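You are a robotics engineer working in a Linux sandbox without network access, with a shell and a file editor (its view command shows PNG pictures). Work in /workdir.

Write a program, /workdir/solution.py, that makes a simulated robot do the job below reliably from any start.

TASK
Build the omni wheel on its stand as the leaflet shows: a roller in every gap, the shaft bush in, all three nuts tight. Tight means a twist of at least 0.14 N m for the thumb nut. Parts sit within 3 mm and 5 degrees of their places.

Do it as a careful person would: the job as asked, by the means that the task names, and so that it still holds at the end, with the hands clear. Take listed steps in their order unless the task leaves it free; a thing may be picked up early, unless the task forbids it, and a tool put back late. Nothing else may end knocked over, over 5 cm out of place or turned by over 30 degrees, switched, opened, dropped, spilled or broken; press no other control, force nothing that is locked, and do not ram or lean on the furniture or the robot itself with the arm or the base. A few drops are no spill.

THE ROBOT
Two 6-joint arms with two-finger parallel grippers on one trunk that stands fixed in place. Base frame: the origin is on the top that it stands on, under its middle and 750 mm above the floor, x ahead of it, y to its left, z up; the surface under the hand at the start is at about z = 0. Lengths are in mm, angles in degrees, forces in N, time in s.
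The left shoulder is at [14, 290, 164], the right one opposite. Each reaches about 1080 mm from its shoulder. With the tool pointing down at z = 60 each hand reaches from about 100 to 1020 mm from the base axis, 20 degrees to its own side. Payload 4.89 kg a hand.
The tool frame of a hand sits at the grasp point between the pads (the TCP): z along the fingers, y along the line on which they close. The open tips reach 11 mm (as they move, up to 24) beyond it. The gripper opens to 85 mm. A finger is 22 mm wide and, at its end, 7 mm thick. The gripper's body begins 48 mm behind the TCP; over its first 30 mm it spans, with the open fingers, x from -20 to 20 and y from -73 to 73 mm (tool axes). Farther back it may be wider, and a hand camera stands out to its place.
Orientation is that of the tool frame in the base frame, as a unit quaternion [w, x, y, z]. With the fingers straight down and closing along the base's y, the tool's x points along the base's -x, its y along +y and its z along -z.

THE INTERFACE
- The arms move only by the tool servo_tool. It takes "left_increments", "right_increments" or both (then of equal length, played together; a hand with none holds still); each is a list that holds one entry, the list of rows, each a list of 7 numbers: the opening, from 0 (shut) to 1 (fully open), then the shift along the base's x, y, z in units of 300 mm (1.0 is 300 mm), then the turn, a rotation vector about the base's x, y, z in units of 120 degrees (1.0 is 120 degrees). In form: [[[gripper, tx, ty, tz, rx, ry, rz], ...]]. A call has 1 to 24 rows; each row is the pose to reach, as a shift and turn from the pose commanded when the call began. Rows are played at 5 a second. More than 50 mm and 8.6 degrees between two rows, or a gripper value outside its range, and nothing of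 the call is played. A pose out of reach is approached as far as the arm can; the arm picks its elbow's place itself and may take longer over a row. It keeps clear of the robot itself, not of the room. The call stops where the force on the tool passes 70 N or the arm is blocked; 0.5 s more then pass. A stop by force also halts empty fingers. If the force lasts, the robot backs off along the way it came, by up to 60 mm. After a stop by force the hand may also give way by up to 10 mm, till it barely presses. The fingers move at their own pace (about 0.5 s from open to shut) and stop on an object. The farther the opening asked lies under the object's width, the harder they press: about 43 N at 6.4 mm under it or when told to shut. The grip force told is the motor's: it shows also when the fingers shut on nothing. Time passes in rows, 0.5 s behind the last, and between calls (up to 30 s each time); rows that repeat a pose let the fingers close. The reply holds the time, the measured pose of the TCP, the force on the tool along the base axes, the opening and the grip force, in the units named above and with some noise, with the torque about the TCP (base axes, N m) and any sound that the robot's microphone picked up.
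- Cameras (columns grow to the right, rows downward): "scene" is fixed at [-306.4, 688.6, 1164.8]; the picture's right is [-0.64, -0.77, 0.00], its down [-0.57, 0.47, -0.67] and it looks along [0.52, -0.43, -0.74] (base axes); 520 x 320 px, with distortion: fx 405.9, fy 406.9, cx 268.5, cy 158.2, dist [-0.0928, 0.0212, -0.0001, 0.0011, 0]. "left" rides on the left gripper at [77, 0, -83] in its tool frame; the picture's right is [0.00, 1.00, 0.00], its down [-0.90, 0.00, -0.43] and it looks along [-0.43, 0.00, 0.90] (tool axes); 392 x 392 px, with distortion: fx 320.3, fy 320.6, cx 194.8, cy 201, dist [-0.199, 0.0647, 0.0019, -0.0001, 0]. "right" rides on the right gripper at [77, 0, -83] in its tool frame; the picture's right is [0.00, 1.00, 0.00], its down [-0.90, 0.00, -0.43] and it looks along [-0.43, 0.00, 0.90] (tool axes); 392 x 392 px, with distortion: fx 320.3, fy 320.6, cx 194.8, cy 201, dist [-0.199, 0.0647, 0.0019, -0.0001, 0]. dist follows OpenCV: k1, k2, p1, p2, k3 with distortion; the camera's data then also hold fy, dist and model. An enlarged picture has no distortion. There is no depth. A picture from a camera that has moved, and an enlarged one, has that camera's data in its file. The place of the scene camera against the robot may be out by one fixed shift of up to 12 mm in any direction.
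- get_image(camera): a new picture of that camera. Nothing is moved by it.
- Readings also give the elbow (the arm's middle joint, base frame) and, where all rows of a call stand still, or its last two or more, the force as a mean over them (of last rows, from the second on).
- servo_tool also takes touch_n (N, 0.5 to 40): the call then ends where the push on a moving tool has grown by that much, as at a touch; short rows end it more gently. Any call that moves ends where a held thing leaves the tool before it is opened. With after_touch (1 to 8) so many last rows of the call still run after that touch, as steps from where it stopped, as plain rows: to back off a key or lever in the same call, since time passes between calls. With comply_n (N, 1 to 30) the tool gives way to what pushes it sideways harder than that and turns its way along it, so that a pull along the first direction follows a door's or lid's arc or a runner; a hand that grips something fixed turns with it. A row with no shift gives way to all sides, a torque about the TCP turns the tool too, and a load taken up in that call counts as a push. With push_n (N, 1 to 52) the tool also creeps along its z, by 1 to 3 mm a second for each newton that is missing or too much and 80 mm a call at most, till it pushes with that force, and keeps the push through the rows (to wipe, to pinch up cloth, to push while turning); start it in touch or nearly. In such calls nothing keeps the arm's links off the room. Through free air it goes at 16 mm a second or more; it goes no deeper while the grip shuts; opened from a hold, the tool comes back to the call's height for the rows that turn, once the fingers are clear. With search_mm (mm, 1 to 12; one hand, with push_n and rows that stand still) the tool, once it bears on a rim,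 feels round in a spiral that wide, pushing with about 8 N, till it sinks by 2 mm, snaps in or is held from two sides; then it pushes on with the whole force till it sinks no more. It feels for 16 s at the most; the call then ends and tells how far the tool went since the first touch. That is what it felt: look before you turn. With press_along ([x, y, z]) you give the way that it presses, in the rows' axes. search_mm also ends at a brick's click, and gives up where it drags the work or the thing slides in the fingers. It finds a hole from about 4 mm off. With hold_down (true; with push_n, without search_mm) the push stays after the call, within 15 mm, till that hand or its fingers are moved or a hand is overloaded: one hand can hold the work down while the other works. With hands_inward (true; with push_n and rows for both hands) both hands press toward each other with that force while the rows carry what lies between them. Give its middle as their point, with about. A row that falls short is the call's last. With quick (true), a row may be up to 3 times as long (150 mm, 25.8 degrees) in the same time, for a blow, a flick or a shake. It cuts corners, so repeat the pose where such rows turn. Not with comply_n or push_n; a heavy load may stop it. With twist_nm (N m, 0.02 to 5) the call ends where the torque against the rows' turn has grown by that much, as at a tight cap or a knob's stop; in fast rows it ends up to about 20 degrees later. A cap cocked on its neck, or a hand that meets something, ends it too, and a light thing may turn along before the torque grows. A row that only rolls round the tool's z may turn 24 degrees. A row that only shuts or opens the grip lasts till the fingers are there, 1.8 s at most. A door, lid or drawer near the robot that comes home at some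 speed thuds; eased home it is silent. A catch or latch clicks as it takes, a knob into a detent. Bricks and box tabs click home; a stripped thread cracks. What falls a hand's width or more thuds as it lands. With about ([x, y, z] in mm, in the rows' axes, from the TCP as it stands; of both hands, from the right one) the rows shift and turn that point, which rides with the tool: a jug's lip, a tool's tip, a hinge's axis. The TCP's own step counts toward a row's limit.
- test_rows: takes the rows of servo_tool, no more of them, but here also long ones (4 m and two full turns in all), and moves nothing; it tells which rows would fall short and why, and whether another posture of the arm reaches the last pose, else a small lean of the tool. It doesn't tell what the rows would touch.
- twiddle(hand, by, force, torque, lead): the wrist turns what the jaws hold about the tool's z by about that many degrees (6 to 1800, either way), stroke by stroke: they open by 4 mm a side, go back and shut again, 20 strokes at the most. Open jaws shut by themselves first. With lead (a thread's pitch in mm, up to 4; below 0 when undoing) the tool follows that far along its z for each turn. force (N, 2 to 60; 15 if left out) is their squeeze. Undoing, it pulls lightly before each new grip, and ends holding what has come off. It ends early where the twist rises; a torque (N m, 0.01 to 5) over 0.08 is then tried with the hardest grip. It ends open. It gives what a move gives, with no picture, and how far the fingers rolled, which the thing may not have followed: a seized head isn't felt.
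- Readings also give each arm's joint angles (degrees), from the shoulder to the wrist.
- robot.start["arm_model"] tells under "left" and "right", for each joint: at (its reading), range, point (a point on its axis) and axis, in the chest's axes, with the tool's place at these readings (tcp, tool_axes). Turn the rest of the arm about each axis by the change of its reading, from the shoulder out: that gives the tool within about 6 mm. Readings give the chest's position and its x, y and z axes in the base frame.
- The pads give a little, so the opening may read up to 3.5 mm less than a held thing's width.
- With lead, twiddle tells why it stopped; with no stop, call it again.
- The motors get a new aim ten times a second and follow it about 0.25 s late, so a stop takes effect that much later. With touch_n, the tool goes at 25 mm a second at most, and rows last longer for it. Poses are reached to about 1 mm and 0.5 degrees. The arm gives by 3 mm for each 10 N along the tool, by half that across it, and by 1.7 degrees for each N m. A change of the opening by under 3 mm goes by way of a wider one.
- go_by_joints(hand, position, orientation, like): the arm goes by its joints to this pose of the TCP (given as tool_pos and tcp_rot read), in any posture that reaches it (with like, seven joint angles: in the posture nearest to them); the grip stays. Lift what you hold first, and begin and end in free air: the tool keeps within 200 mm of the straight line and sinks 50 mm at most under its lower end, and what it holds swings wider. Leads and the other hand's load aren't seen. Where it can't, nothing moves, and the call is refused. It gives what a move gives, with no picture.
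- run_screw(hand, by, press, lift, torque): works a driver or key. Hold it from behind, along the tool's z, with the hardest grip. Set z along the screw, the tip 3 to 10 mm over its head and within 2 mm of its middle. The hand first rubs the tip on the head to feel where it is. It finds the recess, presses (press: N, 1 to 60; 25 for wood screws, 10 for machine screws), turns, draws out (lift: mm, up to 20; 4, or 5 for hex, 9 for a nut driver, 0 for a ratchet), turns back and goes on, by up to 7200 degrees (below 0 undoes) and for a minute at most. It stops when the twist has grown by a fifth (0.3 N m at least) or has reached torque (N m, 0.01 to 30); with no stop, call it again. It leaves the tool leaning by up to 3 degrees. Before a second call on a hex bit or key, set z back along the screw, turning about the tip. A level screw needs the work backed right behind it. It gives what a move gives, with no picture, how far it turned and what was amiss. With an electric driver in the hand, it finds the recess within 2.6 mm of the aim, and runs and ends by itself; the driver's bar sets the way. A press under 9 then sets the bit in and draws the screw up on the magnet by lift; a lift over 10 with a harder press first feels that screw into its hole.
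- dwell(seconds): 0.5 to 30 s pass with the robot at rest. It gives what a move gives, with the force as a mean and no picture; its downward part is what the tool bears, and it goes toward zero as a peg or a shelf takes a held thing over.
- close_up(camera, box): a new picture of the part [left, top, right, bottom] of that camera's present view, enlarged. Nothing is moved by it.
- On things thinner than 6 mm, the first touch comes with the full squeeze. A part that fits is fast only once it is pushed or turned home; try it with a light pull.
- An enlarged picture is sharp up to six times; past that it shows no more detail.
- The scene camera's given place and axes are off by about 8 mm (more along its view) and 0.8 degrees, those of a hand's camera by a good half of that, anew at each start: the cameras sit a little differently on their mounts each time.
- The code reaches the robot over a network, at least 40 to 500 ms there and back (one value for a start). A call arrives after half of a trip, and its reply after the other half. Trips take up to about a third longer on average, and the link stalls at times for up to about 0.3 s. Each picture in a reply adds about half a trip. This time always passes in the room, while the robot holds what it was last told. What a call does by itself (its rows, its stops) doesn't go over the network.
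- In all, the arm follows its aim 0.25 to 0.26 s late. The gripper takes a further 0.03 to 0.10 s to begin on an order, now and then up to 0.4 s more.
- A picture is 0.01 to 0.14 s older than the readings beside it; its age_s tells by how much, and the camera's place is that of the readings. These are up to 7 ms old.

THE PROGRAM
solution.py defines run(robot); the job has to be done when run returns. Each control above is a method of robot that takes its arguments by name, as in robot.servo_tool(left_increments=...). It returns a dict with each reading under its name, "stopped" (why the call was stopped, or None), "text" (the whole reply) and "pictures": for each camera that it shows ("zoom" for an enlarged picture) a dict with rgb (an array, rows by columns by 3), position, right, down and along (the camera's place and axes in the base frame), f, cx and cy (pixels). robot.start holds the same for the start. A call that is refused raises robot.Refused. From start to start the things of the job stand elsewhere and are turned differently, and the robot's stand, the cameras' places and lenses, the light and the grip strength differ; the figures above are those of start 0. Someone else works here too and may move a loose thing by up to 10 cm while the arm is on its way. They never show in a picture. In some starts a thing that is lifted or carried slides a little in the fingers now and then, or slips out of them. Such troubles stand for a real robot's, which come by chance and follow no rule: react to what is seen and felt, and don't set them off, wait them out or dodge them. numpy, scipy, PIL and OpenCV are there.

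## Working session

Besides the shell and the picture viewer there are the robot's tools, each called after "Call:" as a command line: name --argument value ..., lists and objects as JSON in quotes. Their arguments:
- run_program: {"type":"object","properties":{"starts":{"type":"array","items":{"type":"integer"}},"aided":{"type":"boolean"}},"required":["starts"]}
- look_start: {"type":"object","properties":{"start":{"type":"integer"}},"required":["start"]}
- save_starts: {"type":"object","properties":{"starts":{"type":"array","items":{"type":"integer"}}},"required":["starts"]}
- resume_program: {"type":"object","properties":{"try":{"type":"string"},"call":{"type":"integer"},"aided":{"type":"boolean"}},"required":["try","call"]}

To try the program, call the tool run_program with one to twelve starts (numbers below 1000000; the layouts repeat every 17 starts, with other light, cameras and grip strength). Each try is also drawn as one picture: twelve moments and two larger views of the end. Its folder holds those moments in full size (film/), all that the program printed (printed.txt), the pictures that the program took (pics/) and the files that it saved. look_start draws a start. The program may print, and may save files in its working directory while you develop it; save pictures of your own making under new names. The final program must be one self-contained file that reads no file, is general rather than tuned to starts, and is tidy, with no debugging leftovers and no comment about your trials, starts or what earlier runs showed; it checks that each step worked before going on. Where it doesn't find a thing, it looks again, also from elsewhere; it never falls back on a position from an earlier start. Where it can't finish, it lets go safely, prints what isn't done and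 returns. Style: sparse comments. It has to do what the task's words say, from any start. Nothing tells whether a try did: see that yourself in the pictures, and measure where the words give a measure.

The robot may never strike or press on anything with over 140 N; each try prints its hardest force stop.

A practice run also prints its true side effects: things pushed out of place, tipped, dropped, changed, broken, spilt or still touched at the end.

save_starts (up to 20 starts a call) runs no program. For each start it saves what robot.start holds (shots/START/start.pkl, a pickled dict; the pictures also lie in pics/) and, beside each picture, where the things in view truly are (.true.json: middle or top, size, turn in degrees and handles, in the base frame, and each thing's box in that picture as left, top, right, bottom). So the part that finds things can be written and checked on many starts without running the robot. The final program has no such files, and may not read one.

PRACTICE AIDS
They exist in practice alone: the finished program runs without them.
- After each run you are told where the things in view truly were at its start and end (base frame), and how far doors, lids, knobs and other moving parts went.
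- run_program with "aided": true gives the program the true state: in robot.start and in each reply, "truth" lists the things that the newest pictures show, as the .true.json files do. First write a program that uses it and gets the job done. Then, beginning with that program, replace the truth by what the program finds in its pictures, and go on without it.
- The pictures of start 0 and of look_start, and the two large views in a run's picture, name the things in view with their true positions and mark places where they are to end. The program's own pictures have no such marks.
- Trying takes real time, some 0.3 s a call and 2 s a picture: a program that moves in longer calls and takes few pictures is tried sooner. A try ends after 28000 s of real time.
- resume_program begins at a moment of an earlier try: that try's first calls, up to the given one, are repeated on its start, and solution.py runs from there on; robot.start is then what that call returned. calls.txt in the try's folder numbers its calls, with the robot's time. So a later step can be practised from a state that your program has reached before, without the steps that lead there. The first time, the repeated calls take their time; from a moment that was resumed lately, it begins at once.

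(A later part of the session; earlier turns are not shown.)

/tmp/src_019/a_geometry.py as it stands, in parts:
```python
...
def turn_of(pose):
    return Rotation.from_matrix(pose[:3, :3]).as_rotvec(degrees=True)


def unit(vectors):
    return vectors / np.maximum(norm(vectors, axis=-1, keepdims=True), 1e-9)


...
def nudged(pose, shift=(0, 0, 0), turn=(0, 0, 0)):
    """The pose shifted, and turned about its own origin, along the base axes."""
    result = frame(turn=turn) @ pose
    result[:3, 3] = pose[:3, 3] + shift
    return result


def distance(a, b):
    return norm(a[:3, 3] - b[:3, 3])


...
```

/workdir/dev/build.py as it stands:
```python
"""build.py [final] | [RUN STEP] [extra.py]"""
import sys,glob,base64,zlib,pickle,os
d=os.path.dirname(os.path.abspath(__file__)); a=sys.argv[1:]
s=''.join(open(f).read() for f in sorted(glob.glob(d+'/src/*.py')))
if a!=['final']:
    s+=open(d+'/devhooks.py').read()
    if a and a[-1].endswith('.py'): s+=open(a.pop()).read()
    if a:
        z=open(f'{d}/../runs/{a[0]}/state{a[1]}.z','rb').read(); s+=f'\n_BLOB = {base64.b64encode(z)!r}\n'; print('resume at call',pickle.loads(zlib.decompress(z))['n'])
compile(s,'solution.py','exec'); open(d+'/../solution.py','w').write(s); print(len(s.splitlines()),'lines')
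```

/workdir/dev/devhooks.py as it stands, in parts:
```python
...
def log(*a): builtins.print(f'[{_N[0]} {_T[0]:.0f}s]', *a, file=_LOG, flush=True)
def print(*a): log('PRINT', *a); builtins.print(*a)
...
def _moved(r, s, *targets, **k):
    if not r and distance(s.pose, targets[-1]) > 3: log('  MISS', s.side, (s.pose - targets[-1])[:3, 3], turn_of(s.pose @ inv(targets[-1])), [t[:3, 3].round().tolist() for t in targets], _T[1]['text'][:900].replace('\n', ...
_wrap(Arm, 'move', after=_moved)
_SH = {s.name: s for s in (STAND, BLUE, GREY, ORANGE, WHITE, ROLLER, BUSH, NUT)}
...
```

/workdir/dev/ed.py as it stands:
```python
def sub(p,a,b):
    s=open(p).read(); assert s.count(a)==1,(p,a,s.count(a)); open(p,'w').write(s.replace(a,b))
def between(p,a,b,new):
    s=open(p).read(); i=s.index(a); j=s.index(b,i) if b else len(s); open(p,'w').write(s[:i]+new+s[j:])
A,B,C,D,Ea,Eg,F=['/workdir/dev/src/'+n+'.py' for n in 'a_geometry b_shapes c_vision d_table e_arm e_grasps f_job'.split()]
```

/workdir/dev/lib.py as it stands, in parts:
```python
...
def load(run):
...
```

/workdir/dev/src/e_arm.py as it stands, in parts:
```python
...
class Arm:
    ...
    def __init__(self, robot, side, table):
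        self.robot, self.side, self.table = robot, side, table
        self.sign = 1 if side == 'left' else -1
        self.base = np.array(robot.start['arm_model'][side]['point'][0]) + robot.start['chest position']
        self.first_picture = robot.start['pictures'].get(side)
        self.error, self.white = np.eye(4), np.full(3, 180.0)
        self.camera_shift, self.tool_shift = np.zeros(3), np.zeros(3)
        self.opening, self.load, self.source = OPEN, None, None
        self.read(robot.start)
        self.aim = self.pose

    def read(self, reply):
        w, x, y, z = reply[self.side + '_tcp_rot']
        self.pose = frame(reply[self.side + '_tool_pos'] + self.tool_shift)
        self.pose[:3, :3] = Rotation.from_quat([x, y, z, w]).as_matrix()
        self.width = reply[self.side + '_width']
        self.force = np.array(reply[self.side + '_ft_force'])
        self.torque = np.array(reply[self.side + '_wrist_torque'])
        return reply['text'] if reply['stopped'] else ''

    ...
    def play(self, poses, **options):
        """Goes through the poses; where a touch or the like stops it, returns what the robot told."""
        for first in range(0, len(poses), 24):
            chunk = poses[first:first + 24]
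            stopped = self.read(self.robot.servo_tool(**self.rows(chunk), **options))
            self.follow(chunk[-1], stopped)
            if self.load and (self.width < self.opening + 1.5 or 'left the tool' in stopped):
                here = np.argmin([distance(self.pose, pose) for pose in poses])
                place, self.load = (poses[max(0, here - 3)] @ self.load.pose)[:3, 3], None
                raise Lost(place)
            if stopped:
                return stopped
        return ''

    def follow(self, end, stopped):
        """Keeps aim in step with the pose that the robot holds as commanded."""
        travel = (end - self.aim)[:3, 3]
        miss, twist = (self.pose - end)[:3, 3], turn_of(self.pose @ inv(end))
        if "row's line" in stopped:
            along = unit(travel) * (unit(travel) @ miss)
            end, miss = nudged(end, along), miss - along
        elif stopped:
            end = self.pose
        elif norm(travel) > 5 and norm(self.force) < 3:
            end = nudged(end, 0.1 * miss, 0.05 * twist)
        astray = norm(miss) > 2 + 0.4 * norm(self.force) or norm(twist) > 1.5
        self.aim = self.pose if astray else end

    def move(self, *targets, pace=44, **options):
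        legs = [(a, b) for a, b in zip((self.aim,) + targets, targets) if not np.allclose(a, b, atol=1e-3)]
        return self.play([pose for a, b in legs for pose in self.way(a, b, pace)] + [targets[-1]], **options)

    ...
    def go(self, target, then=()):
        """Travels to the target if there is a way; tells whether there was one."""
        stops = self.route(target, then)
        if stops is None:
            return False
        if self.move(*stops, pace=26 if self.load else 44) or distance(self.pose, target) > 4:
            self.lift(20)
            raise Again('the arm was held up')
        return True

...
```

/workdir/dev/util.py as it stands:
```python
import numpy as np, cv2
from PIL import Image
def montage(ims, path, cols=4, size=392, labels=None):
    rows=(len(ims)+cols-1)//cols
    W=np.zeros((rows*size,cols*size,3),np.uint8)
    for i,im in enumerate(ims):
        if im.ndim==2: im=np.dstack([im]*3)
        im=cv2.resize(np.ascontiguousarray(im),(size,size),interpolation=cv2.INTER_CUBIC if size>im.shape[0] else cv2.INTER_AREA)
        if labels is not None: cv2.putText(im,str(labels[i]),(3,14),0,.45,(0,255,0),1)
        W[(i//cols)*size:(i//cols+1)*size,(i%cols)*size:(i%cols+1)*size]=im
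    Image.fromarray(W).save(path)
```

```bash
cd /workdir/dev; python3 - <<'E'
from ed import *
between(Ea,"    def follow(self, end, stopped):","    def move(",'''    def follow(self, poses, stopped):
        """Keeps aim in step with the pose that the robot holds as commanded.

        The arm strays from that pose by chance, the more the faster it went; scatter and doubt are the relative
        variances of this straying and of the aim.
        """
        for step in map(distance, [self.aim, *poses], poses):
            self.scatter += 0.4 * (step > 0.5) * (1 + (step / 13) ** 2 - self.scatter)
        end = poses[-1]
        travel, miss, twist = (end - self.aim)[:3, 3], (self.pose - end)[:3, 3], turn_of(self.pose @ inv(end))
        if "row's line" in stopped:
            end = nudged(end, unit(travel) * (unit(travel) @ miss))
        elif stopped or norm(miss) > 3.5 * self.scatter ** 0.5 + 0.4 * norm(self.force) or norm(twist) > 2.5:
            end, self.doubt = self.pose, self.scatter
        elif norm(travel) > 5 and norm(self.force) < 3:
            gain = self.doubt / (self.doubt + self.scatter)
            end, self.doubt = nudged(end, gain * miss, gain * twist), (1 - gain) * self.doubt + 0.005
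        self.aim = end

''')
sub(Ea,"self.follow(chunk[-1], stopped)","self.follow(chunk, stopped)")
sub(Ea,"        self.aim = self.pose\n\n    def read","        self.aim, self.scatter, self.doubt = self.pose, 1.0, 1.0\n\n    def read")
sub(Ea,"return reply['text'] if reply['stopped'] else ''","return reply['text'] if reply['stopped'] or 'out of reach' in reply['text'] else ''")
sub(Ea,"or distance(self.pose, target) > 4:","or distance(self.aim, target) > 8:")
H='devhooks.py'
sub(H,"if not r and distance(s.pose, targets[-1]) > 3: log(","if not r and distance(s.aim, targets[-1]) > 2: log(")
sub(H,""", _T[1]['text'][:900].replace('\\n', ' | '))""",", s.scatter, s.doubt, s.force)")
E
grep -n "distance(arm.pose" src/*.py; python3 build.py
```

```text
src/f_job.py:336:        if arm.move(tool, pace=5, touch_n=6) and distance(arm.pose, tool) > 2:
src/f_job.py:519:        if arm.move(start, pace=5, touch_n=6) and distance(arm.pose, start) > 2:
1729 lines
```

Call:
run_program --starts '[40,51,52,53,55,56,60,61,62,63,65,66]'

```text
start 40: the program ran to its end; ended at 1524 s after 1039 calls; force stops 0; side effects: none; picture: runs/025_start40/film.png
truly, at the start (base frame, mm): roller carrier middle [210.0, 334.0, 15.0], turned -107.0 degrees; rubber roller middle [455.0, -219.0, 22.0], turned -95.0 degrees; rubber roller middle [451.0, -271.0, 22.0], turned -95.0 degrees; rubber roller middle [446.0, -323.0, 22.0], turned -95.0 degrees; rubber roller middle [442.0, -375.0, 22.0], turned -95.0 degrees; rubber roller middle [438.0, -427.0, 22.0], turned -95.0 degrees; rubber roller middle [433.0, -479.0, 22.0], turned -95.0 degrees; carrier cover middle [431.0, 344.0, 13.0], turned 152.0 degrees; roller carrier middle [297.0, 167.0, 16.0], turned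 -107.0 degrees; rubber roller middle [370.0, -212.0, 22.0], turned -95.0 degrees; rubber roller middle [366.0, -264.0, 22.0], turned -95.0 degrees; rubber roller middle [362.0, -316.0, 22.0], turned -95.0 degrees; rubber roller middle [357.0, -368.0, 22.0], turned -95.0 degrees; rubber roller middle [353.0, -420.0, 22.0], turned -95.0 degrees; rubber roller middle [348.0, -471.0, 22.0], turned -95.0 degrees; carrier cover middle [446.0, 126.0, 13.0], turned -86.0 degrees
truly, at the end (base frame, mm): roller carrier middle [329.0, -50.0, 42.0], turned -90.0 degrees; rubber roller middle [286.0, -24.0, 47.0], turned 149.0 degrees; rubber roller middle [329.0, -99.0, 47.0], turned 89.0 degrees; rubber roller middle [285.0, -74.0, 47.0], turned 29.0 degrees; rubber roller middle [355.0, -8.0, 72.0], turned 59.0 degrees; carrier cover middle [329.0, -50.0, 55.0], turned 150.0 degrees; roller carrier middle [329.0, -50.0, 68.0], turned -91.0 degrees; rubber roller middle [304.0, -93.0, 73.0], turned -121.0 degrees; rubber roller middle [279.0, -50.0, 73.0], turned 179.0 degrees; rubber roller middle [304.0, -7.0, 73.0], turned 119.0 degrees; rubber roller middle [354.0, -94.0, 72.0], turned -61.0 degrees; rubber roller middle [330.0, 0.0, 47.0], turned 90.0 degrees; rubber roller middle [379.0, -51.0, 72.0], turned -1.0 degrees; carrier cover middle [329.0, -50.0, 81.0], turned -91.0 degrees; shaft bush middle [329.0, -50.0, 67.0], turned -74.0 degrees; thumb nut middle [315.0, -74.0, 93.0], turned 19.0 degrees
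grey cover: it has been moved; trying again
bush: it does not go in; trying again
The wheel is built.

start 51: the program ran to its end; ended at 1262 s after 936 calls; force stops 0; side effects: none; picture: runs/025_start51/film.png
truly, at the start (base frame, mm): roller carrier middle [199.0, 302.0, 16.0], turned 50.0 degrees; rubber roller middle [400.0, -150.0, 22.0], turned -90.0 degrees; rubber roller middle [400.0, -202.0, 22.0], turned -90.0 degrees; rubber roller middle [400.0, -254.0, 22.0], turned -90.0 degrees; rubber roller middle [400.0, -306.0, 22.0], turned -90.0 degrees; rubber roller middle [400.0, -358.0, 22.0], turned -90.0 degrees; rubber roller middle [400.0, -410.0, 22.0], turned -90.0 degrees; carrier cover middle [400.0, 349.0, 13.0], turned -79.0 degrees; roller carrier middle [402.0, 169.0, 16.0], turned 166.0 degrees; rubber roller middle [315.0, -150.0, 22.0], turned -90.0 degrees; rubber roller middle [315.0, -202.0, 22.0], turned -90.0 degrees; rubber roller middle [315.0, -254.0, 22.0], turned -90.0 degrees; rubber roller middle [315.0, -306.0, 22.0], turned -90.0 degrees; rubber roller middle [315.0, -358.0, 22.0], turned -90.0 degrees; rubber roller middle [315.0, -410.0, 22.0], turned -90.0 degrees; carrier cover middle [439.0, -19.0, 5.0], turned -90.0 degrees
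truly, at the end (base frame, mm): roller carrier middle [280.0, -1.0, 42.0], turned 31.0 degrees; rubber roller middle [329.0, -2.0, 72.0], turned 180.0 degrees; rubber roller middle [304.0, 42.0, 72.0], turned -120.0 degrees; rubber roller middle [236.0, -26.0, 47.0], turned 31.0 degrees; rubber roller middle [280.0, 48.0, 47.0], turned 91.0 degrees; rubber roller middle [236.0, 23.0, 47.0], turned -29.0 degrees; carrier cover middle [279.0, -1.0, 55.0], turned -90.0 degrees; roller carrier middle [279.0, -1.0, 68.0], turned 150.0 degrees; rubber roller middle [254.0, 42.0, 72.0], turned -60.0 degrees; rubber roller middle [255.0, -44.0, 73.0], turned -120.0 degrees; rubber roller middle [304.0, -45.0, 73.0], turned 120.0 degrees; rubber roller middle [280.0, -51.0, 47.0], turned 90.0 degrees; rubber roller middle [229.0, -2.0, 72.0], turned 0.0 degrees; carrier cover middle [279.0, -1.0, 81.0], turned -90.0 degrees; shaft bush middle [279.0, -1.0, 67.0], turned 19.0 degrees; thumb nut middle [308.0, -1.0, 93.0], turned -108.0 degrees
The wheel is built.

start 52: the program ran to its end; ended at 1553 s after 915 calls; force stops 0; side effects: none; picture: runs/025_start52/film.png
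truly, at the start (base frame, mm): roller carrier middle [239.0, 355.0, 16.0], turned 2.0 degrees; rubber roller middle [450.0, -200.0, 22.0], turned -90.0 degrees; rubber roller middle [450.0, -252.0, 22.0], turned -90.0 degrees; rubber roller middle [450.0, -304.0, 22.0], turned -90.0 degrees; rubber roller middle [450.0, -356.0, 22.0], turned -90.0 degrees; rubber roller middle [450.0, -408.0, 22.0], turned -90.0 degrees; rubber roller middle [450.0, -460.0, 22.0], turned -90.0 degrees; carrier cover middle [420.0, 388.0, 13.0], turned -73.0 degrees; roller carrier middle [209.0, 157.0, 16.0], turned -84.0 degrees; rubber roller middle [365.0, -200.0, 22.0], turned -90.0 degrees; rubber roller middle [365.0, -252.0, 22.0], turned -90.0 degrees; rubber roller middle [365.0, -304.0, 22.0], turned -90.0 degrees; rubber roller middle [365.0, -356.0, 22.0], turned -90.0 degrees; rubber roller middle [365.0, -408.0, 22.0], turned -90.0 degrees; rubber roller middle [365.0, -460.0, 22.0], turned -90.0 degrees; carrier cover middle [443.0, 166.0, 13.0], turned -16.0 degrees
truly, at the end (base frame, mm): roller carrier middle [329.0, -50.0, 42.0], turned 30.0 degrees; rubber roller middle [329.0, -100.0, 47.0], turned -90.0 degrees; rubber roller middle [355.0, -7.0, 73.0], turned 60.0 degrees; carrier cover middle [330.0, -50.0, 55.0], turned -90.0 degrees; roller carrier middle [329.0, -50.0, 68.0], turned -90.0 degrees; rubber roller middle [379.0, -50.0, 73.0], turned 179.0 degrees; rubber roller middle [305.0, -7.0, 73.0], turned -60.0 degrees; rubber roller middle [355.0, -93.0, 73.0], turned 120.0 degrees; rubber roller middle [304.0, -93.0, 73.0], turned 59.0 degrees; rubber roller middle [279.0, -49.0, 73.0], turned 0.0 degrees; rubber roller middle [286.0, -75.0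, 47.0], turned 30.0 degrees; carrier cover middle [329.0, -50.0, 81.0], turned -90.0 degrees; shaft bush middle [330.0, -50.0, 67.0], turned 94.0 degrees; thumb nut middle [358.0, -50.0, 93.0], turned 139.0 degrees; thumb nut middle [315.0, -75.0, 93.0], turned -159.0 degrees; thumb nut middle [316.0, -26.0, 93.0], turned -45.0 degrees
The wheel is built.

start 53: the program ran to its end; ended at 1427 s after 881 calls; force stops 0; side effects: none; picture: runs/025_start53/film.png
truly, at the start (base frame, mm): roller carrier middle [278.0, 414.0, 16.0], turned -74.0 degrees; rubber roller middle [450.0, -100.0, 22.0], turned -90.0 degrees; rubber roller middle [450.0, -152.0, 22.0], turned -90.0 degrees; rubber roller middle [450.0, -204.0, 22.0], turned -90.0 degrees; rubber roller middle [450.0, -256.0, 22.0], turned -90.0 degrees; rubber roller middle [450.0, -308.0, 22.0], turned -90.0 degrees; rubber roller middle [450.0, -360.0, 22.0], turned -90.0 degrees; carrier cover middle [430.0, 425.0, 13.0], turned -94.0 degrees; roller carrier middle [243.0, 249.0, 16.0], turned 25.0 degrees; rubber roller middle [365.0, -100.0, 22.0], turned -90.0 degrees; rubber roller middle [365.0, -152.0, 22.0], turned -90.0 degrees; rubber roller middle [365.0, -204.0, 22.0], turned -90.0 degrees; rubber roller middle [365.0, -256.0, 22.0], turned -90.0 degrees; rubber roller middle [365.0, -308.0, 22.0], turned -90.0 degrees; rubber roller middle [365.0, -360.0, 22.0], turned -90.0 degrees; carrier cover middle [436.0, 248.0, 13.0], turned -73.0 degrees
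truly, at the end (base frame, mm): roller carrier middle [330.0, 50.0, 42.0], turned -91.0 degrees; rubber roller middle [354.0, 6.0, 73.0], turned -60.0 degrees; rubber roller middle [286.0, 25.0, 47.0], turned -152.0 degrees; rubber roller middle [305.0, 93.0, 72.0], turned -60.0 degrees; rubber roller middle [287.0, 76.0, 47.0], turned 149.0 degrees; rubber roller middle [329.0, -1.0, 47.0], turned 89.0 degrees; carrier cover middle [330.0, 50.0, 55.0], turned 149.0 degrees; roller carrier middle [330.0, 50.0, 68.0], turned 30.0 degrees; rubber roller middle [305.0, 6.0, 73.0], turned -120.0 degrees; rubber roller middle [380.0, 49.0, 72.0], turned 180.0 degrees; rubber roller middle [355.0, 93.0, 72.0], turned -120.0 degrees; rubber roller middle [331.0, 99.0, 47.0], turned -91.0 degrees; rubber roller middle [280.0, 50.0, 72.0], turned 0.0 degrees; carrier cover middle [330.0, 50.0, 81.0], turned -90.0 degrees; shaft bush middle [330.0, 50.0, 67.0], turned 4.0 degrees; thumb nut middle [316.0, 25.0, 93.0], turned 112.0 degrees
nut: the fingers met something; trying again
nut: the fingers met something; trying again
The wheel is built.

start 55: the program ran to its end; ended at 1205 s after 845 calls; force stops 0; side effects: none; picture: runs/025_start55/film.png
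truly, at the start (base frame, mm): roller carrier middle [228.0, 332.0, 16.0], turned 161.0 degrees; rubber roller middle [453.0, -194.0, 22.0], turned -93.0 degrees; rubber roller middle [450.0, -246.0, 22.0], turned -93.0 degrees; rubber roller middle [447.0, -298.0, 22.0], turned -93.0 degrees; rubber roller middle [444.0, -350.0, 22.0], turned -93.0 degrees; rubber roller middle [441.0, -402.0, 22.0], turned -93.0 degrees; rubber roller middle [438.0, -454.0, 22.0], turned -93.0 degrees; carrier cover middle [440.0, 308.0, 13.0], turned -98.0 degrees; roller carrier middle [234.0, 152.0, 16.0], turned -88.0 degrees; rubber roller middle [368.0, -189.0, 22.0], turned -93.0 degrees; rubber roller middle [365.0, -241.0, 22.0], turned -93.0 degrees; rubber roller middle [362.0, -293.0, 22.0], turned -93.0 degrees; rubber roller middle [359.0, -345.0, 22.0], turned -93.0 degrees; rubber roller middle [356.0, -397.0, 22.0], turned -93.0 degrees; rubber roller middle [353.0, -449.0, 22.0], turned -93.0 degrees; carrier cover middle [440.0, 152.0, 13.0], turned -58.0 degrees
truly, at the end (base frame, mm): roller carrier middle [329.0, -51.0, 42.0], turned 149.0 degrees; rubber roller middle [379.0, -51.0, 72.0], turned 179.0 degrees; rubber roller middle [329.0, -101.0, 47.0], turned -91.0 degrees; rubber roller middle [355.0, -8.0, 73.0], turned 59.0 degrees; rubber roller middle [286.0, -25.0, 47.0], turned -31.0 degrees; carrier cover middle [330.0, -51.0, 55.0], turned -91.0 degrees; roller carrier middle [330.0, -51.0, 68.0], turned -91.0 degrees; rubber roller middle [306.0, -8.0, 73.0], turned -61.0 degrees; rubber roller middle [280.0, -50.0, 73.0], turned 179.0 degrees; rubber roller middle [285.0, -75.0, 47.0], turned -151.0 degrees; rubber roller middle [304.0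, -94.0, 73.0], turned 59.0 degrees; rubber roller middle [330.0, -1.0, 47.0], turned 89.0 degrees; carrier cover middle [330.0, -51.0, 81.0], turned -91.0 degrees; shaft bush middle [330.0, -51.0, 67.0], turned 109.0 degrees; thumb nut middle [316.0, -26.0, 93.0], turned -166.0 degrees; thumb nut middle [358.0, -51.0, 93.0], turned 83.0 degrees
The wheel is built.

start 56: the program ran to its end; ended at 1642 s after 1019 calls; force stops 0; side effects: none; picture: runs/025_start56/film.png
truly, at the start (base frame, mm): roller carrier middle [264.0, 429.0, 16.0], turned -97.0 degrees; rubber roller middle [450.0, -150.0, 22.0], turned -90.0 degrees; rubber roller middle [450.0, -202.0, 22.0], turned -90.0 degrees; rubber roller middle [450.0, -254.0, 22.0], turned -90.0 degrees; rubber roller middle [450.0, -306.0, 22.0], turned -90.0 degrees; rubber roller middle [450.0, -358.0, 22.0], turned -90.0 degrees; rubber roller middle [450.0, -410.0, 22.0], turned -90.0 degrees; carrier cover middle [435.0, 380.0, 13.0], turned -97.0 degrees; roller carrier middle [205.0, 202.0, 16.0], turned -32.0 degrees; rubber roller middle [365.0, -150.0, 22.0], turned -90.0 degrees; rubber roller middle [365.0, -202.0, 22.0], turned -90.0 degrees; rubber roller middle [365.0, -254.0, 22.0], turned -90.0 degrees; rubber roller middle [365.0, -306.0, 22.0], turned -90.0 degrees; rubber roller middle [365.0, -358.0, 22.0], turned -90.0 degrees; rubber roller middle [365.0, -410.0, 22.0], turned -90.0 degrees; carrier cover middle [437.0, 224.0, 13.0], turned -57.0 degrees
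truly, at the end (base frame, mm): roller carrier middle [330.0, -1.0, 42.0], turned -90.0 degrees; rubber roller middle [287.0, 24.0, 47.0], turned 149.0 degrees; rubber roller middle [279.0, 0.0, 73.0], turned 179.0 degrees; rubber roller middle [379.0, -1.0, 73.0], turned -1.0 degrees; rubber roller middle [287.0, -25.0, 47.0], turned 29.0 degrees; carrier cover middle [329.0, -1.0, 55.0], turned 150.0 degrees; roller carrier middle [329.0, 0.0, 68.0], turned -91.0 degrees; rubber roller middle [355.0, 43.0, 73.0], turned -121.0 degrees; rubber roller middle [305.0, 43.0, 73.0], turned -61.0 degrees; rubber roller middle [329.0, -50.0, 47.0], turned -90.0 degrees; rubber roller middle [304.0, -43.0, 73.0], turned 59.0 degrees; rubber roller middle [354.0, -44.0, 73.0], turned 120.0 degrees; rubber roller middle [330.0, 49.0, 47.0], turned 90.0 degrees; carrier cover middle [329.0, 0.0, 81.0], turned -91.0 degrees; shaft bush middle [330.0, 0.0, 67.0], turned 21.0 degrees; thumb nut middle [315.0, -25.0, 93.0], turned 154.0 degrees
roller: it slipped out; trying again
The wheel is built.

start 60: the program ran to its end; ended at 126 s after 98 calls; force stops 0; side effects: none; picture: runs/025_start60/film.png
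truly, at the start (base frame, mm): roller carrier middle [242.0, 329.0, 16.0], turned 92.0 degrees; rubber roller middle [450.0, -200.0, 22.0], turned -90.0 degrees; rubber roller middle [450.0, -252.0, 22.0], turned -90.0 degrees; rubber roller middle [450.0, -304.0, 22.0], turned -90.0 degrees; rubber roller middle [450.0, -356.0, 22.0], turned -90.0 degrees; rubber roller middle [450.0, -408.0, 22.0], turned -90.0 degrees; rubber roller middle [450.0, -460.0, 22.0], turned -90.0 degrees; carrier cover middle [448.0, 340.0, 13.0], turned 11.0 degrees; roller carrier middle [225.0, 121.0, 16.0], turned 169.0 degrees; rubber roller middle [365.0, -200.0, 22.0], turned -90.0 degrees; rubber roller middle [365.0, -252.0, 22.0], turned -90.0 degrees; rubber roller middle [365.0, -304.0, 22.0], turned -90.0 degrees; rubber roller middle [365.0, -356.0, 22.0], turned -90.0 degrees; rubber roller middle [365.0, -408.0, 22.0], turned -90.0 degrees; rubber roller middle [365.0, -460.0, 22.0], turned -90.0 degrees; carrier cover middle [459.0, 153.0, 13.0], turned -100.0 degrees
truly, at the end (base frame, mm): roller carrier middle [242.0, 329.0, 16.0], turned 92.0 degrees; rubber roller middle [450.0, -200.0, 22.0], turned -90.0 degrees; rubber roller middle [450.0, -252.0, 22.0], turned -90.0 degrees; rubber roller middle [450.0, -304.0, 22.0], turned -90.0 degrees; rubber roller middle [450.0, -356.0, 22.0], turned -90.0 degrees; rubber roller middle [450.0, -408.0, 22.0], turned -90.0 degrees; rubber roller middle [450.0, -460.0, 22.0], turned -90.0 degrees; carrier cover middle [448.0, 340.0, 13.0], turned 11.0 degrees; roller carrier middle [225.0, 121.0, 16.0], turned 169.0 degrees; rubber roller middle [365.0, -200.0, 22.0], turned -90.0 degrees; rubber roller middle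 [365.0, -252.0, 22.0], turned -90.0 degrees; rubber roller middle [365.0, -304.0, 22.0], turned -90.0 degrees; rubber roller middle [365.0, -356.0, 22.0], turned -90.0 degrees; rubber roller middle [365.0, -408.0, 22.0], turned -90.0 degrees; rubber roller middle [365.0, -460.0, 22.0], turned -90.0 degrees; carrier cover middle [459.0, 153.0, 13.0], turned -100.0 degrees
Not finished: the arm was held up. Still to do: blue carrier, roller, roller, roller, roller, roller, roller, grey cover, orange carrier, roller, roller, roller, roller, roller, roller, white cover, bush, nut, nut, nut.
the left arm is not parked: the arm was held up

start 61: the program ran to its end; ended at 1476 s after 961 calls; force stops 0; side effects: none; picture: runs/025_start61/film.png
truly, at the start (base frame, mm): roller carrier middle [258.0, 372.0, 16.0], turned 133.0 degrees; rubber roller middle [450.0, -200.0, 22.0], turned -90.0 degrees; rubber roller middle [450.0, -252.0, 22.0], turned -90.0 degrees; rubber roller middle [450.0, -304.0, 22.0], turned -90.0 degrees; rubber roller middle [450.0, -356.0, 22.0], turned -90.0 degrees; rubber roller middle [450.0, -408.0, 22.0], turned -90.0 degrees; rubber roller middle [450.0, -460.0, 22.0], turned -90.0 degrees; carrier cover middle [426.0, 365.0, 13.0], turned 103.0 degrees; roller carrier middle [236.0, 174.0, 16.0], turned 16.0 degrees; rubber roller middle [365.0, -200.0, 22.0], turned -90.0 degrees; rubber roller middle [365.0, -252.0, 22.0], turned -90.0 degrees; rubber roller middle [365.0, -304.0, 22.0], turned -90.0 degrees; rubber roller middle [365.0, -356.0, 22.0], turned -90.0 degrees; rubber roller middle [365.0, -408.0, 22.0], turned -90.0 degrees; rubber roller middle [365.0, -460.0, 22.0], turned -90.0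 degrees; carrier cover middle [434.0, 200.0, 13.0], turned -92.0 degrees
truly, at the end (base frame, mm): roller carrier middle [329.0, -51.0, 42.0], turned 149.0 degrees; rubber roller middle [304.0, -94.0, 73.0], turned 60.0 degrees; rubber roller middle [329.0, -100.0, 47.0], turned 88.0 degrees; carrier cover middle [329.0, -50.0, 55.0], turned 30.0 degrees; roller carrier middle [329.0, -50.0, 68.0], turned 30.0 degrees; rubber roller middle [354.0, -93.0, 72.0], turned 119.0 degrees; rubber roller middle [279.0, -50.0, 73.0], turned 0.0 degrees; rubber roller middle [286.0, -75.0, 47.0], turned 29.0 degrees; carrier cover middle [329.0, -50.0, 81.0], turned -90.0 degrees; shaft bush middle [329.0, -50.0, 67.0], turned 56.0 degrees; thumb nut middle [316.0, -75.0, 93.0], turned -1.0 degrees; drink bottle cap middle [631.0, -514.0, 228.0], turned -65.0 degrees; wheel parts board middle [360.0, -330.0, 12.0], turned -90.0 degrees; wheel parts board middle [352.0, 233.0, 4.0], turned -82.0 degrees; wheel leaflet middle [635.0, 320.0, 133.0], turned -90.0 degrees; drink bottle middle [631.0, -514.0, 118.0], turned -65.0 degrees
nut: it has been moved; trying again
The wheel is built.

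start 62: the program ran to its end; ended at 660 s after 500 calls; force stops 0; side effects: none; picture: runs/025_start62/film.png
truly, at the start (base frame, mm): roller carrier middle [278.0, 364.0, 16.0], turned -2.0 degrees; rubber roller middle [436.0, -218.0, 22.0], turned -88.0 degrees; rubber roller middle [437.0, -270.0, 22.0], turned -88.0 degrees; rubber roller middle [439.0, -322.0, 22.0], turned -88.0 degrees; rubber roller middle [440.0, -374.0, 22.0], turned -88.0 degrees; rubber roller middle [442.0, -426.0, 22.0], turned -88.0 degrees; rubber roller middle [444.0, -478.0, 22.0], turned -88.0 degrees; carrier cover middle [444.0, 299.0, 13.0], turned -100.0 degrees; roller carrier middle [208.0, 219.0, 16.0], turned 101.0 degrees; rubber roller middle [351.0, -221.0, 22.0], turned -88.0 degrees; rubber roller middle [352.0, -272.0, 22.0], turned -88.0 degrees; rubber roller middle [354.0, -324.0, 22.0], turned -88.0 degrees; rubber roller middle [355.0, -376.0, 22.0], turned -88.0 degrees; rubber roller middle [357.0, -428.0, 22.0], turned -88.0 degrees; rubber roller middle [359.0, -480.0, 22.0], turned -88.0 degrees; carrier cover middle [439.0, 143.0, 13.0], turned -60.0 degrees
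truly, at the end (base frame, mm): roller carrier middle [330.0, -50.0, 42.0], turned -90.0 degrees; rubber roller middle [330.0, -100.0, 47.0], turned -89.0 degrees; rubber roller middle [437.0, -270.0, 22.0], turned -88.0 degrees; rubber roller middle [439.0, -322.0, 22.0], turned -88.0 degrees; rubber roller middle [286.0, -25.0, 47.0], turned 151.0 degrees; rubber roller middle [442.0, -426.0, 22.0], turned -88.0 degrees; rubber roller middle [329.0, 0.0, 47.0], turned 90.0 degrees; carrier cover middle [399.0, 123.0, 23.0], turned -95.0 degrees; roller carrier middle [208.0, 219.0, 16.0], turned 101.0 degrees; rubber roller middle [373.0, -75.0, 47.0], turned 150.0 degrees; rubber roller middle [352.0, -272.0, 22.0], turned -88.0 degrees; rubber roller middle [354.0, -324.0, 22.0], turned -88.0 degrees; rubber roller middle [287.0, -75.0, 47.0], turned 31.0 degrees; rubber roller middle [357.0, -428.0, 22.0], turned -88.0 degrees; rubber roller middle [373.0, -24.0, 47.0], turned 30.0 degrees; carrier cover middle [439.0, 143.0, 13.0], turned -60.0 degrees
roller: it slipped out; trying again
grey cover: it slipped out; trying again
grey cover: it slipped out; trying again
grey cover: it slipped out; trying again
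Not finished: no grey cover was found. Still to do: grey cover, orange carrier, roller, roller, roller, roller, roller, roller, white cover, bush, nut, nut, nut.

start 63: the program ran to its end; ended at 1073 s after 719 calls; force stops 0; side effects: none; picture: runs/025_start63/film.png
truly, at the start (base frame, mm): roller carrier middle [281.0, 408.0, 16.0], turned 95.0 degrees; rubber roller middle [450.0, -150.0, 22.0], turned -90.0 degrees; rubber roller middle [450.0, -202.0, 22.0], turned -90.0 degrees; rubber roller middle [450.0, -254.0, 22.0], turned -90.0 degrees; rubber roller middle [450.0, -306.0, 22.0], turned -90.0 degrees; rubber roller middle [450.0, -358.0, 22.0], turned -90.0 degrees; rubber roller middle [450.0, -410.0, 22.0], turned -90.0 degrees; carrier cover middle [444.0, 342.0, 13.0], turned -100.0 degrees; roller carrier middle [231.0, 219.0, 16.0], turned 52.0 degrees; rubber roller middle [365.0, -150.0, 22.0], turned -90.0 degrees; rubber roller middle [365.0, -202.0, 22.0], turned -90.0 degrees; rubber roller middle [365.0, -254.0, 22.0], turned -90.0 degrees; rubber roller middle [365.0, -306.0, 22.0], turned -90.0 degrees; rubber roller middle [365.0, -358.0, 22.0], turned -90.0 degrees; rubber roller middle [365.0, -410.0, 22.0], turned -90.0 degrees; carrier cover middle [439.0, 186.0, 13.0], turned -60.0 degrees
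truly, at the end (base frame, mm): roller carrier middle [330.0, 0.0, 42.0], turned 30.0 degrees; rubber roller middle [355.0, 43.0, 73.0], turned -120.0 degrees; rubber roller middle [380.0, 0.0, 73.0], turned 1.0 degrees; carrier cover middle [330.0, 0.0, 55.0], turned -90.0 degrees; roller carrier middle [330.0, 0.0, 68.0], turned 30.0 degrees; rubber roller middle [305.0, 42.0, 73.0], turned -59.0 degrees; rubber roller middle [356.0, -44.0, 73.0], turned -60.0 degrees; rubber roller middle [280.0, -1.0, 73.0], turned -179.0 degrees; rubber roller middle [306.0, -44.0, 73.0], turned 60.0 degrees; carrier cover middle [330.0, -1.0, 81.0], turned -90.0 degrees; shaft bush middle [300.0, -389.0, 23.0], turned -121.0 degrees; thumb nut middle [511.0, -57.0, 8.0], turned -139.0 degrees; thumb nut middle [433.0, -74.0, 8.0], turned 10.0 degrees; thumb nut middle [233.0, -67.0, 8.0], turned 68.0 degrees; drink bottle cap middle [631.0, -464.0, 228.0], turned -65.0 degrees; wheel parts board middle [360.0, -280.0, 12.0], turned -90.0 degrees
orange carrier: it slipped out; trying again
bush: it slipped out; trying again
bush: it slipped out; trying again
bush: it has been moved; trying again
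bush: the fingers missed it; trying again
bush: the fingers missed it; trying again
bush: the fingers missed it; trying again
bush: the fingers missed it; trying again
bush: the fingers missed it; trying again
bush: the fingers missed it; trying again
bush: the fingers missed it; trying again
Not finished: the bush could not be fitted. Still to do: bush, nut, nut, nut.

start 65: the program ran to its end; ended at 1429 s after 931 calls; force stops 0; side effects: none; picture: runs/025_start65/film.png
truly, at the start (base frame, mm): roller carrier middle [278.0, 401.0, 14.0], turned 90.0 degrees; rubber roller middle [450.0, -200.0, 22.0], turned -90.0 degrees; rubber roller middle [450.0, -252.0, 22.0], turned -90.0 degrees; rubber roller middle [450.0, -304.0, 22.0], turned -90.0 degrees; rubber roller middle [450.0, -356.0, 22.0], turned -90.0 degrees; rubber roller middle [450.0, -408.0, 22.0], turned -90.0 degrees; rubber roller middle [450.0, -460.0, 22.0], turned -90.0 degrees; carrier cover middle [433.0, 386.0, 13.0], turned -122.0 degrees; roller carrier middle [233.0, 190.0, 16.0], turned 112.0 degrees; rubber roller middle [365.0, -200.0, 22.0], turned -90.0 degrees; rubber roller middle [365.0, -252.0, 22.0], turned -90.0 degrees; rubber roller middle [365.0, -304.0, 22.0], turned -90.0 degrees; rubber roller middle [365.0, -356.0, 22.0], turned -90.0 degrees; rubber roller middle [365.0, -408.0, 22.0], turned -90.0 degrees; rubber roller middle [365.0, -460.0, 22.0], turned -90.0 degrees; carrier cover middle [441.0, 149.0, 13.0], turned -59.0 degrees
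truly, at the end (base frame, mm): roller carrier middle [329.0, -51.0, 42.0], turned 30.0 degrees; rubber roller middle [330.0, -1.0, 47.0], turned -90.0 degrees; rubber roller middle [380.0, -51.0, 72.0], turned -179.0 degrees; rubber roller middle [355.0, -8.0, 72.0], turned 60.0 degrees; rubber roller middle [330.0, -101.0, 47.0], turned 90.0 degrees; rubber roller middle [286.0, -26.0, 47.0], turned -30.0 degrees; carrier cover middle [330.0, -51.0, 55.0], turned 150.0 degrees; roller carrier middle [330.0, -51.0, 68.0], turned 150.0 degrees; rubber roller middle [286.0, -76.0, 47.0], turned -150.0 degrees; rubber roller middle [305.0, -7.0, 72.0], turned -59.0 degrees; rubber roller middle [280.0, -51.0, 72.0], turned 0.0 degrees; rubber roller middle [305.0, -94.0, 73.0], turned 60.0 degrees; rubber roller middle [355.0, -94.0, 73.0], turned 120.0 degrees; carrier cover middle [330.0, -51.0, 81.0], turned -90.0 degrees; shaft bush middle [329.0, -50.0, 67.0], turned -159.0 degrees; thumb nut middle [316.0, -75.0, 93.0], turned -74.0 degrees
orange carrier: it slipped out; trying again
nut: it has been moved; trying again
The wheel is built.

start 66: the program ran to its end; ended at 830 s after 680 calls; force stops 0; side effects: none; picture: runs/025_start66/film.png
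truly, at the start (base frame, mm): roller carrier middle [241.0, 385.0, 16.0], turned 121.0 degrees; rubber roller middle [450.0, -200.0, 22.0], turned -90.0 degrees; rubber roller middle [450.0, -252.0, 22.0], turned -90.0 degrees; rubber roller middle [450.0, -304.0, 22.0], turned -90.0 degrees; rubber roller middle [450.0, -356.0, 22.0], turned -90.0 degrees; rubber roller middle [450.0, -408.0, 22.0], turned -90.0 degrees; rubber roller middle [450.0, -460.0, 22.0], turned -90.0 degrees; carrier cover middle [431.0, 340.0, 13.0], turned -94.0 degrees; roller carrier middle [211.0, 165.0, 16.0], turned -161.0 degrees; rubber roller middle [365.0, -200.0, 22.0], turned -90.0 degrees; rubber roller middle [365.0, -252.0, 22.0], turned -90.0 degrees; rubber roller middle [365.0, -304.0, 22.0], turned -90.0 degrees; rubber roller middle [365.0, -356.0, 22.0], turned -90.0 degrees; rubber roller middle [365.0, -408.0, 22.0], turned -90.0 degrees; rubber roller middle [365.0, -460.0, 22.0], turned -90.0 degrees; carrier cover middle [441.0, 184.0, 13.0], turned -54.0 degrees
truly, at the end (base frame, mm): roller carrier middle [330.0, -50.0, 42.0], turned 150.0 degrees; carrier cover middle [330.0, -50.0, 55.0], turned -90.0 degrees; roller carrier middle [330.0, -51.0, 68.0], turned 150.0 degrees; carrier cover middle [330.0, -50.0, 81.0], turned -90.0 degrees; shaft bush middle [421.0, -536.0, 15.0], turned 37.0 degrees; thumb nut middle [238.0, -153.0, 8.0], turned -14.0 degrees; thumb nut middle [234.0, -87.0, 8.0], turned -152.0 degrees; thumb nut middle [493.0, -524.0, 8.0], turned 163.0 degrees; drink bottle cap middle [631.0, -514.0, 228.0], turned -65.0 degrees; wheel parts board middle [360.0, -330.0, 12.0], turned -90.0 degrees; wheel parts board middle [357.0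, 257.0, 4.0], turned -86.0 degrees; wheel leaflet middle [635.0, 320.0, 133.0], turned -90.0 degrees; drink bottle middle [631.0, -514.0, 118.0], turned -65.0 degrees; cardboard flap middle [621.0, -243.0, 64.0], turned to -0.0 degrees (shut 0.0, open 150.0); block middle [663.0, -391.0, 38.0], turned -57.0 degrees
truly, parts that move: cardboard flap turns from 0 (shut) to 150 (open) degrees: -0 at the start, -0 to -0 on the way, -0 at the end
bush: the fingers missed it; trying again
bush: the fingers missed it; trying again
bush: the fingers missed it; trying again
bush: the fingers missed it; trying again
bush: the fingers missed it; trying again
bush: the fingers missed it; trying again
bush: the fingers missed it; trying again
bush: the fingers missed it; trying again
bush: the fingers missed it; trying again
bush: the fingers missed it; trying again
Not finished: the bush could not be fitted. Still to do: bush, nut, nut, nut.
```

```bash
cd /workdir/runs; tail -14 025_start60/log.txt | cut -c1-250; echo; awk '/=== STEP 17/{p=1} p' 025_start66/log.txt | cut -c1-220 | head -14; echo; awk '/=== STEP 17/{p=1} p' 025_start63/log.txt | grep -v "fit meas" | cut -c1-200 | sed 's/stopped in row.*| STOP/STOP/' | head -36
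```

```text
[53 65s] calibrate left None [0. 0. 0.] [0. 0. 0.] [0. 0. 0.]
[79 98s] calibrate right [330.39 -49.89  34.6 ] tilt 0.1 ax -37 yaw 0.3 [-3.98  1.47  0.46] [ 0.43  0.22 -0.16] [0.53 0.22 0.37]
[94 119s]   MISS left [-17.84   9.03   3.05] [-0.45 -6.29 -6.99] [[387.0, -216.0, 181.0], [398.0, -298.0, 244.0], [398.0, -298.0, 244.0]] 1.1549884560135866 1.1549884560135866 [-41.6  26.7 -17.8]
[95 121s] PRINT Not finished: the arm was held up. Still to do: blue carrier, roller, roller, roller, roller, roller, roller, grey cover, orange carrier, roller, roller, roller, roller, roller, roller, white cover, bush, nut, nut, nut.
[97 125s]   MISS left [ 17.2 -10.2  -3.6] [6.19 0.46 7.11] [[380.0, -288.0, 267.0], [360.0, 400.0, 320.0], [360.0, 400.0, 320.0]] 8.718457113844407 8.718457113844407 [ 0.3 -0.6  0.3]
[98 126s] PRINT the left arm is not parked: the arm was held up
[98 126s] END real 79

[505 640s] === STEP 17 bush real 774
[513 648s]   examine right bush [ 545.1 -384.3   23.9] 10 [510, 513] -> [ 547.76 -385.54   15.76] tilt 88.9 ax -1 yaw -61.5 score 0.61
[514 648s]   plan REST [ 420.   -540.     18.51] tilt 90.0 ax -59 yaw -59.1 pick [ 0.  0. -1.] put [  0.  -0. -59.] [-17.38   0.    -0.  ]
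[517 661s]   fit pick bush [517] [ 548.3  -385.24   15.69] tilt 88.7 ax -0 yaw -0.5 d [ 0.54  0.3  -0.07] [-0.  -1.3  0.2] score 0.76
[520 666s]   grip 18.3 -> 26.9 [ 548.5  -385.52   32.87] err [ 0.18 -0.26 -0.18] F [-1.2  0.1  0.3]
[524 670s]   fit measure_load bush [524] [ 420.12 -539.85   38.4 ] tilt 89.4 ax -59 yaw -91.3 d [-0.07  0.28 -0.13] [-0.4 -0.2  0.3] score 0.70
[526 674s]       < servo_tool {'touch_n': 2} stopped in row 9 (right hand): the force on the tool changed by as much as was asked; the commanded pose now l | STOP [420.7, -540.9, 33.7] [-0.1, 0.4, 0.8] 26.9
[527 675s]   grip 38.9 -> 39.0 [ 420.6  -541.12   32.97] err [ 0.57 -0.42 -0.1 ] F [0.2 0.4 0.2]
[534 681s]   examine right bush [ 420.  -540.    18.5] 10 [531, 534] -> [ 420.63 -541.12   14.05] tilt 87.7 ax -59 yaw -44.3 score 0.74
[535 681s]   plan REST [ 420.   -560.     33.09] tilt 0.0 ax 0 yaw 0.0 pick [ 45.  13. -53.] put [-43. -12. -75.] [-15.97  -4.28  16.53]
[538 685s]   fit pick bush [538] [ 420.86 -540.81   14.1 ] tilt 88.2 ax -58 yaw -58.6 d [0.23 0.32 0.05] [-1.5 -0.9  0.4] score 0.71
[541 689s]   grip 18.3 -> 31.1 [ 426.3  -557.52   30.27] err [ 0.51 -0.33  0.19] F [0.2 0.2 0.2]
[542 691s]   grip 39.3 -> 39.0 [ 426.3  -557.52   30.27] err [ 0.51 -0.33  0.19] F [ 0.6 -0.1  0.7]
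[543 692s] PRINT bush: the fingers missed it; trying again

[527 796s] === STEP 17 bush real 863
[535 808s]   examine right bush [ 229.1 -319.5   38.6] 10 [532, 535] -> [ 230.11 -319.38   39.48] tilt 0.6 ax 82 yaw -0.8 score 0.76
[536 808s]   plan seat pick [-6. 14. 22.] put [-11.  11.  45.] [ 2.97 -5.15 44.18]
[539 814s]   fit pick bush [539] [ 230.02 -318.7    39.34] tilt 0.4 ax -170 yaw 82.1 d [-0.09  0.67 -0.13] [ 0.1 -0.4  0. ] score 0.75
[542 820s]   grip 23.0 -> 31.1 [ 235.46 -316.12   82.52] err [-0.06  0.33 -0.91] F [-0.3 -0.3 -0.2]
[543 822s]       < servo_tool {} STOP [234.8, -316.3, 107.9] [0.5, 0.5, 0.0] 23.1
[543 822s] PRINT bush: it slipped out; trying again
[549 830s]   examine right bush [ 230. -319.   20.] 45 [546, 549] -> [ 230.8 -317.8   38.8] tilt 0.7 ax 108 yaw 2.2 score 0.62
[555 840s]   examine right bush [ 230.8 -317.8   38.8] 10 [552, 555] -> [ 231.03 -317.48   39.07] tilt 0.2 ax 109 yaw 0.4 score 0.80
[556 840s]   plan seat pick [-5. 14. 19.] put [-11.  11.  45.] [-0.   -5.94 44.18]
[559 846s]   fit pick bush [559] [ 231.43 -316.92   38.95] tilt 0.1 ax -75 yaw 108.9 d [ 0.4   0.56 -0.12] [0.1 0.  0. ] score 0.80
[562 851s]   grip 23.0 -> 31.6 [ 238.06 -315.52   83.82] err [ 0.85 -0.43  0.62] F [ 0.5 -0.3  0.7]
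[565 856s]       < servo_tool {} STOP [249.6, -269.8, 182.7] [0.4, 0.2, 0.0] 23.9
[565 856s] PRINT bush: it slipped out; trying again
[571 863s]   examine right bush [ 230.5 -316.5   20. ] 45 [568, 571] -> [ 234.48 -325.22   38.49] tilt 0.8 ax 64 yaw 1.0 score 0.63
[577 874s]   examine right bush [ 234.5 -325.2   38.5] 10 [574, 577] -> [ 234.58 -324.9    39.1 ] tilt 0.6 ax 74 yaw 3.8 score 0.70
[578 874s]   plan seat pick [-7. 13. 29.] put [-11.  11.  45.] [ 4.2  -4.2  44.18]
[581 882s]   fit pick bush [581] [ 234.45 -324.64   39.11] tilt 1.5 ax 146 yaw 73.9 d [-0.13  0.26  0.  ] [-0.8 -1.2 -0. ] score 0.10
[581 882s] PRINT bush: it has been moved; trying again
[587 891s]   examine right bush [ 234.6 -324.9   39.1] 10 [584, 587] -> [ 228.35 -326.88   25.91] tilt 111.5 ax 85 yaw -94.2 score 0.18
[593 901s]   examine right bush [ 234.6 -324.9   20. ] 45 [590, 593] -> [ 226.03 -301.49    9.64] tilt 89.4 ax -90 yaw -159.0 score 0.32
[599 912s]   examine right bush [ 226.  -301.5    9.6] 10 [596, 599] -> [ 223.77 -296.15    5.58] tilt 93.1 ax 90 yaw -68.8 score 0.31
[600 912s]       < test_rows {} right hand would fall short: row 3, 4, 5, 6, 7, 8, 9, 10, 11, 12, 13, 14, 15, 16, 17, 18, 19 (row 3: the arm w    
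[606 922s]   spot bush [603, 606] [[300.0, -390.0, 23.0], [362.0, -381.0, 21.0], [363.0, -169.0, 20.0]]
[612 933s]   examine right bush [ 299.8 -390.2   22.5] 30 [609, 612] -> [ 303.64 -386.48   23.94] tilt 88.5 ax -46 yaw -2.8 score 0.37
[618 940s]   examine right bush [ 303.6 -386.5   23.9] 10 [615, 618] -> [ 300.97 -390.18   22.75] tilt 87.3 ax -48 yaw -68.0 score 0.88
[619 940s]   plan REST [ 360.   -500.     33.09] tilt 0.0 ax 0 yaw 0.0 pick [ 31.  28. -48.] put [-45.   0. -90.] [-13.53   0.    16.53]
[622 946s]   fit pick bush [622] [ 301.09 -389.88   22.76] tilt 87.4 ax -48 yaw -47.8 d [0.12 0.3  0.01] [0.  0.  0.1] score 0.85
[625 951s]   grip 18.3 -> 31.1 [ 311.36 -401.62   36.82] err [-0.37 -0.   -0.2 ] F [-0.8 -0.7 -0.4]
[626 953s]   grip 39.3 -> 39.3 [ 311.36 -401.62   36.82] err [-0.37 -0.   -0.2 ] F [ 0.7 -0.6  0.1]
[627 954s] PRINT bush: the fingers missed it; trying again
[633 959s]   examine right bush [ 301.1 -389.9   22.8] 10 [630, 633] -> [ 300.94 -389.94   22.52] tilt 87.4 ax -48 yaw -67.9 score 0.84
[634 959s]   plan REST [ 360.   -500.     33.09] tilt 0.0 ax 0 yaw 0.0 pick [ 32.  28. -48.] put [-45.   0. -90.] [-13.53   0.    16.53]
[637 964s]   fit pick bush [637] [ 300.91 -390.05   22.53] tilt 87.4 ax -48 yaw -47.9 d [-0.03 -0.11  0.02] [-0.  -0.   0.1] score 0.84
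[640 970s]   grip 18.3 -> 31.4 [ 312.56 -402.52   37.12] err [ 0.9  -0.6   0.32] F [ 0.6 -0.2 -0.2]
[641 972s]   grip 39.3 -> 39.1 [ 312.56 -402.52   37.12] err [ 0.9  -0.6   0.32] F [-0.5  0.7 -0.9]
```

```bash
cd /workdir/dev; ls ../runs/025_start60/film; python3 - <<'E'
from lib import *
V=load('025_start60'); ks=sorted(V); print(ks)
L=[k for k in ks if V[k].r['hand']=='left' and V[k].r['target'] is not None]
print([V[k].r['target'].round() for k in L])
import glob
f=sorted(glob.glob('../runs/025_start60/film/*.png'))
montage([V[k].rgb for k in L[:7]]+[cv2.imread(f[-1])[...,::-1]],'/tmp/s.png',4,330,[str(k) for k in L[:7]]+['end'])
E
```

```text
00_0s.png
01_12s.png
02_23s.png
03_36s.png
04_47s.png
05_61s.png
06_67s.png
07_80s.png
08_91s.png
09_104s.png
10_119s.png
11_126s.png
[4, 6, 8, 10, 12, 14, 16, 18, 20, 22, 24, 26, 30, 34, 38, 42, 46, 50, 56, 60, 64, 68, 72, 76, 83, 87, 91]
[array([333., -46.,  34.]), array([333., -46.,  34.]), array([333., -46.,  34.]), array([333., -46.,  34.]), array([333., -46.,  34.]), array([333., -46.,  34.]), array([ 405., -239.,   38.]), array([ 405., -239.,   38.]), array([ 405., -239.,   38.])]
```

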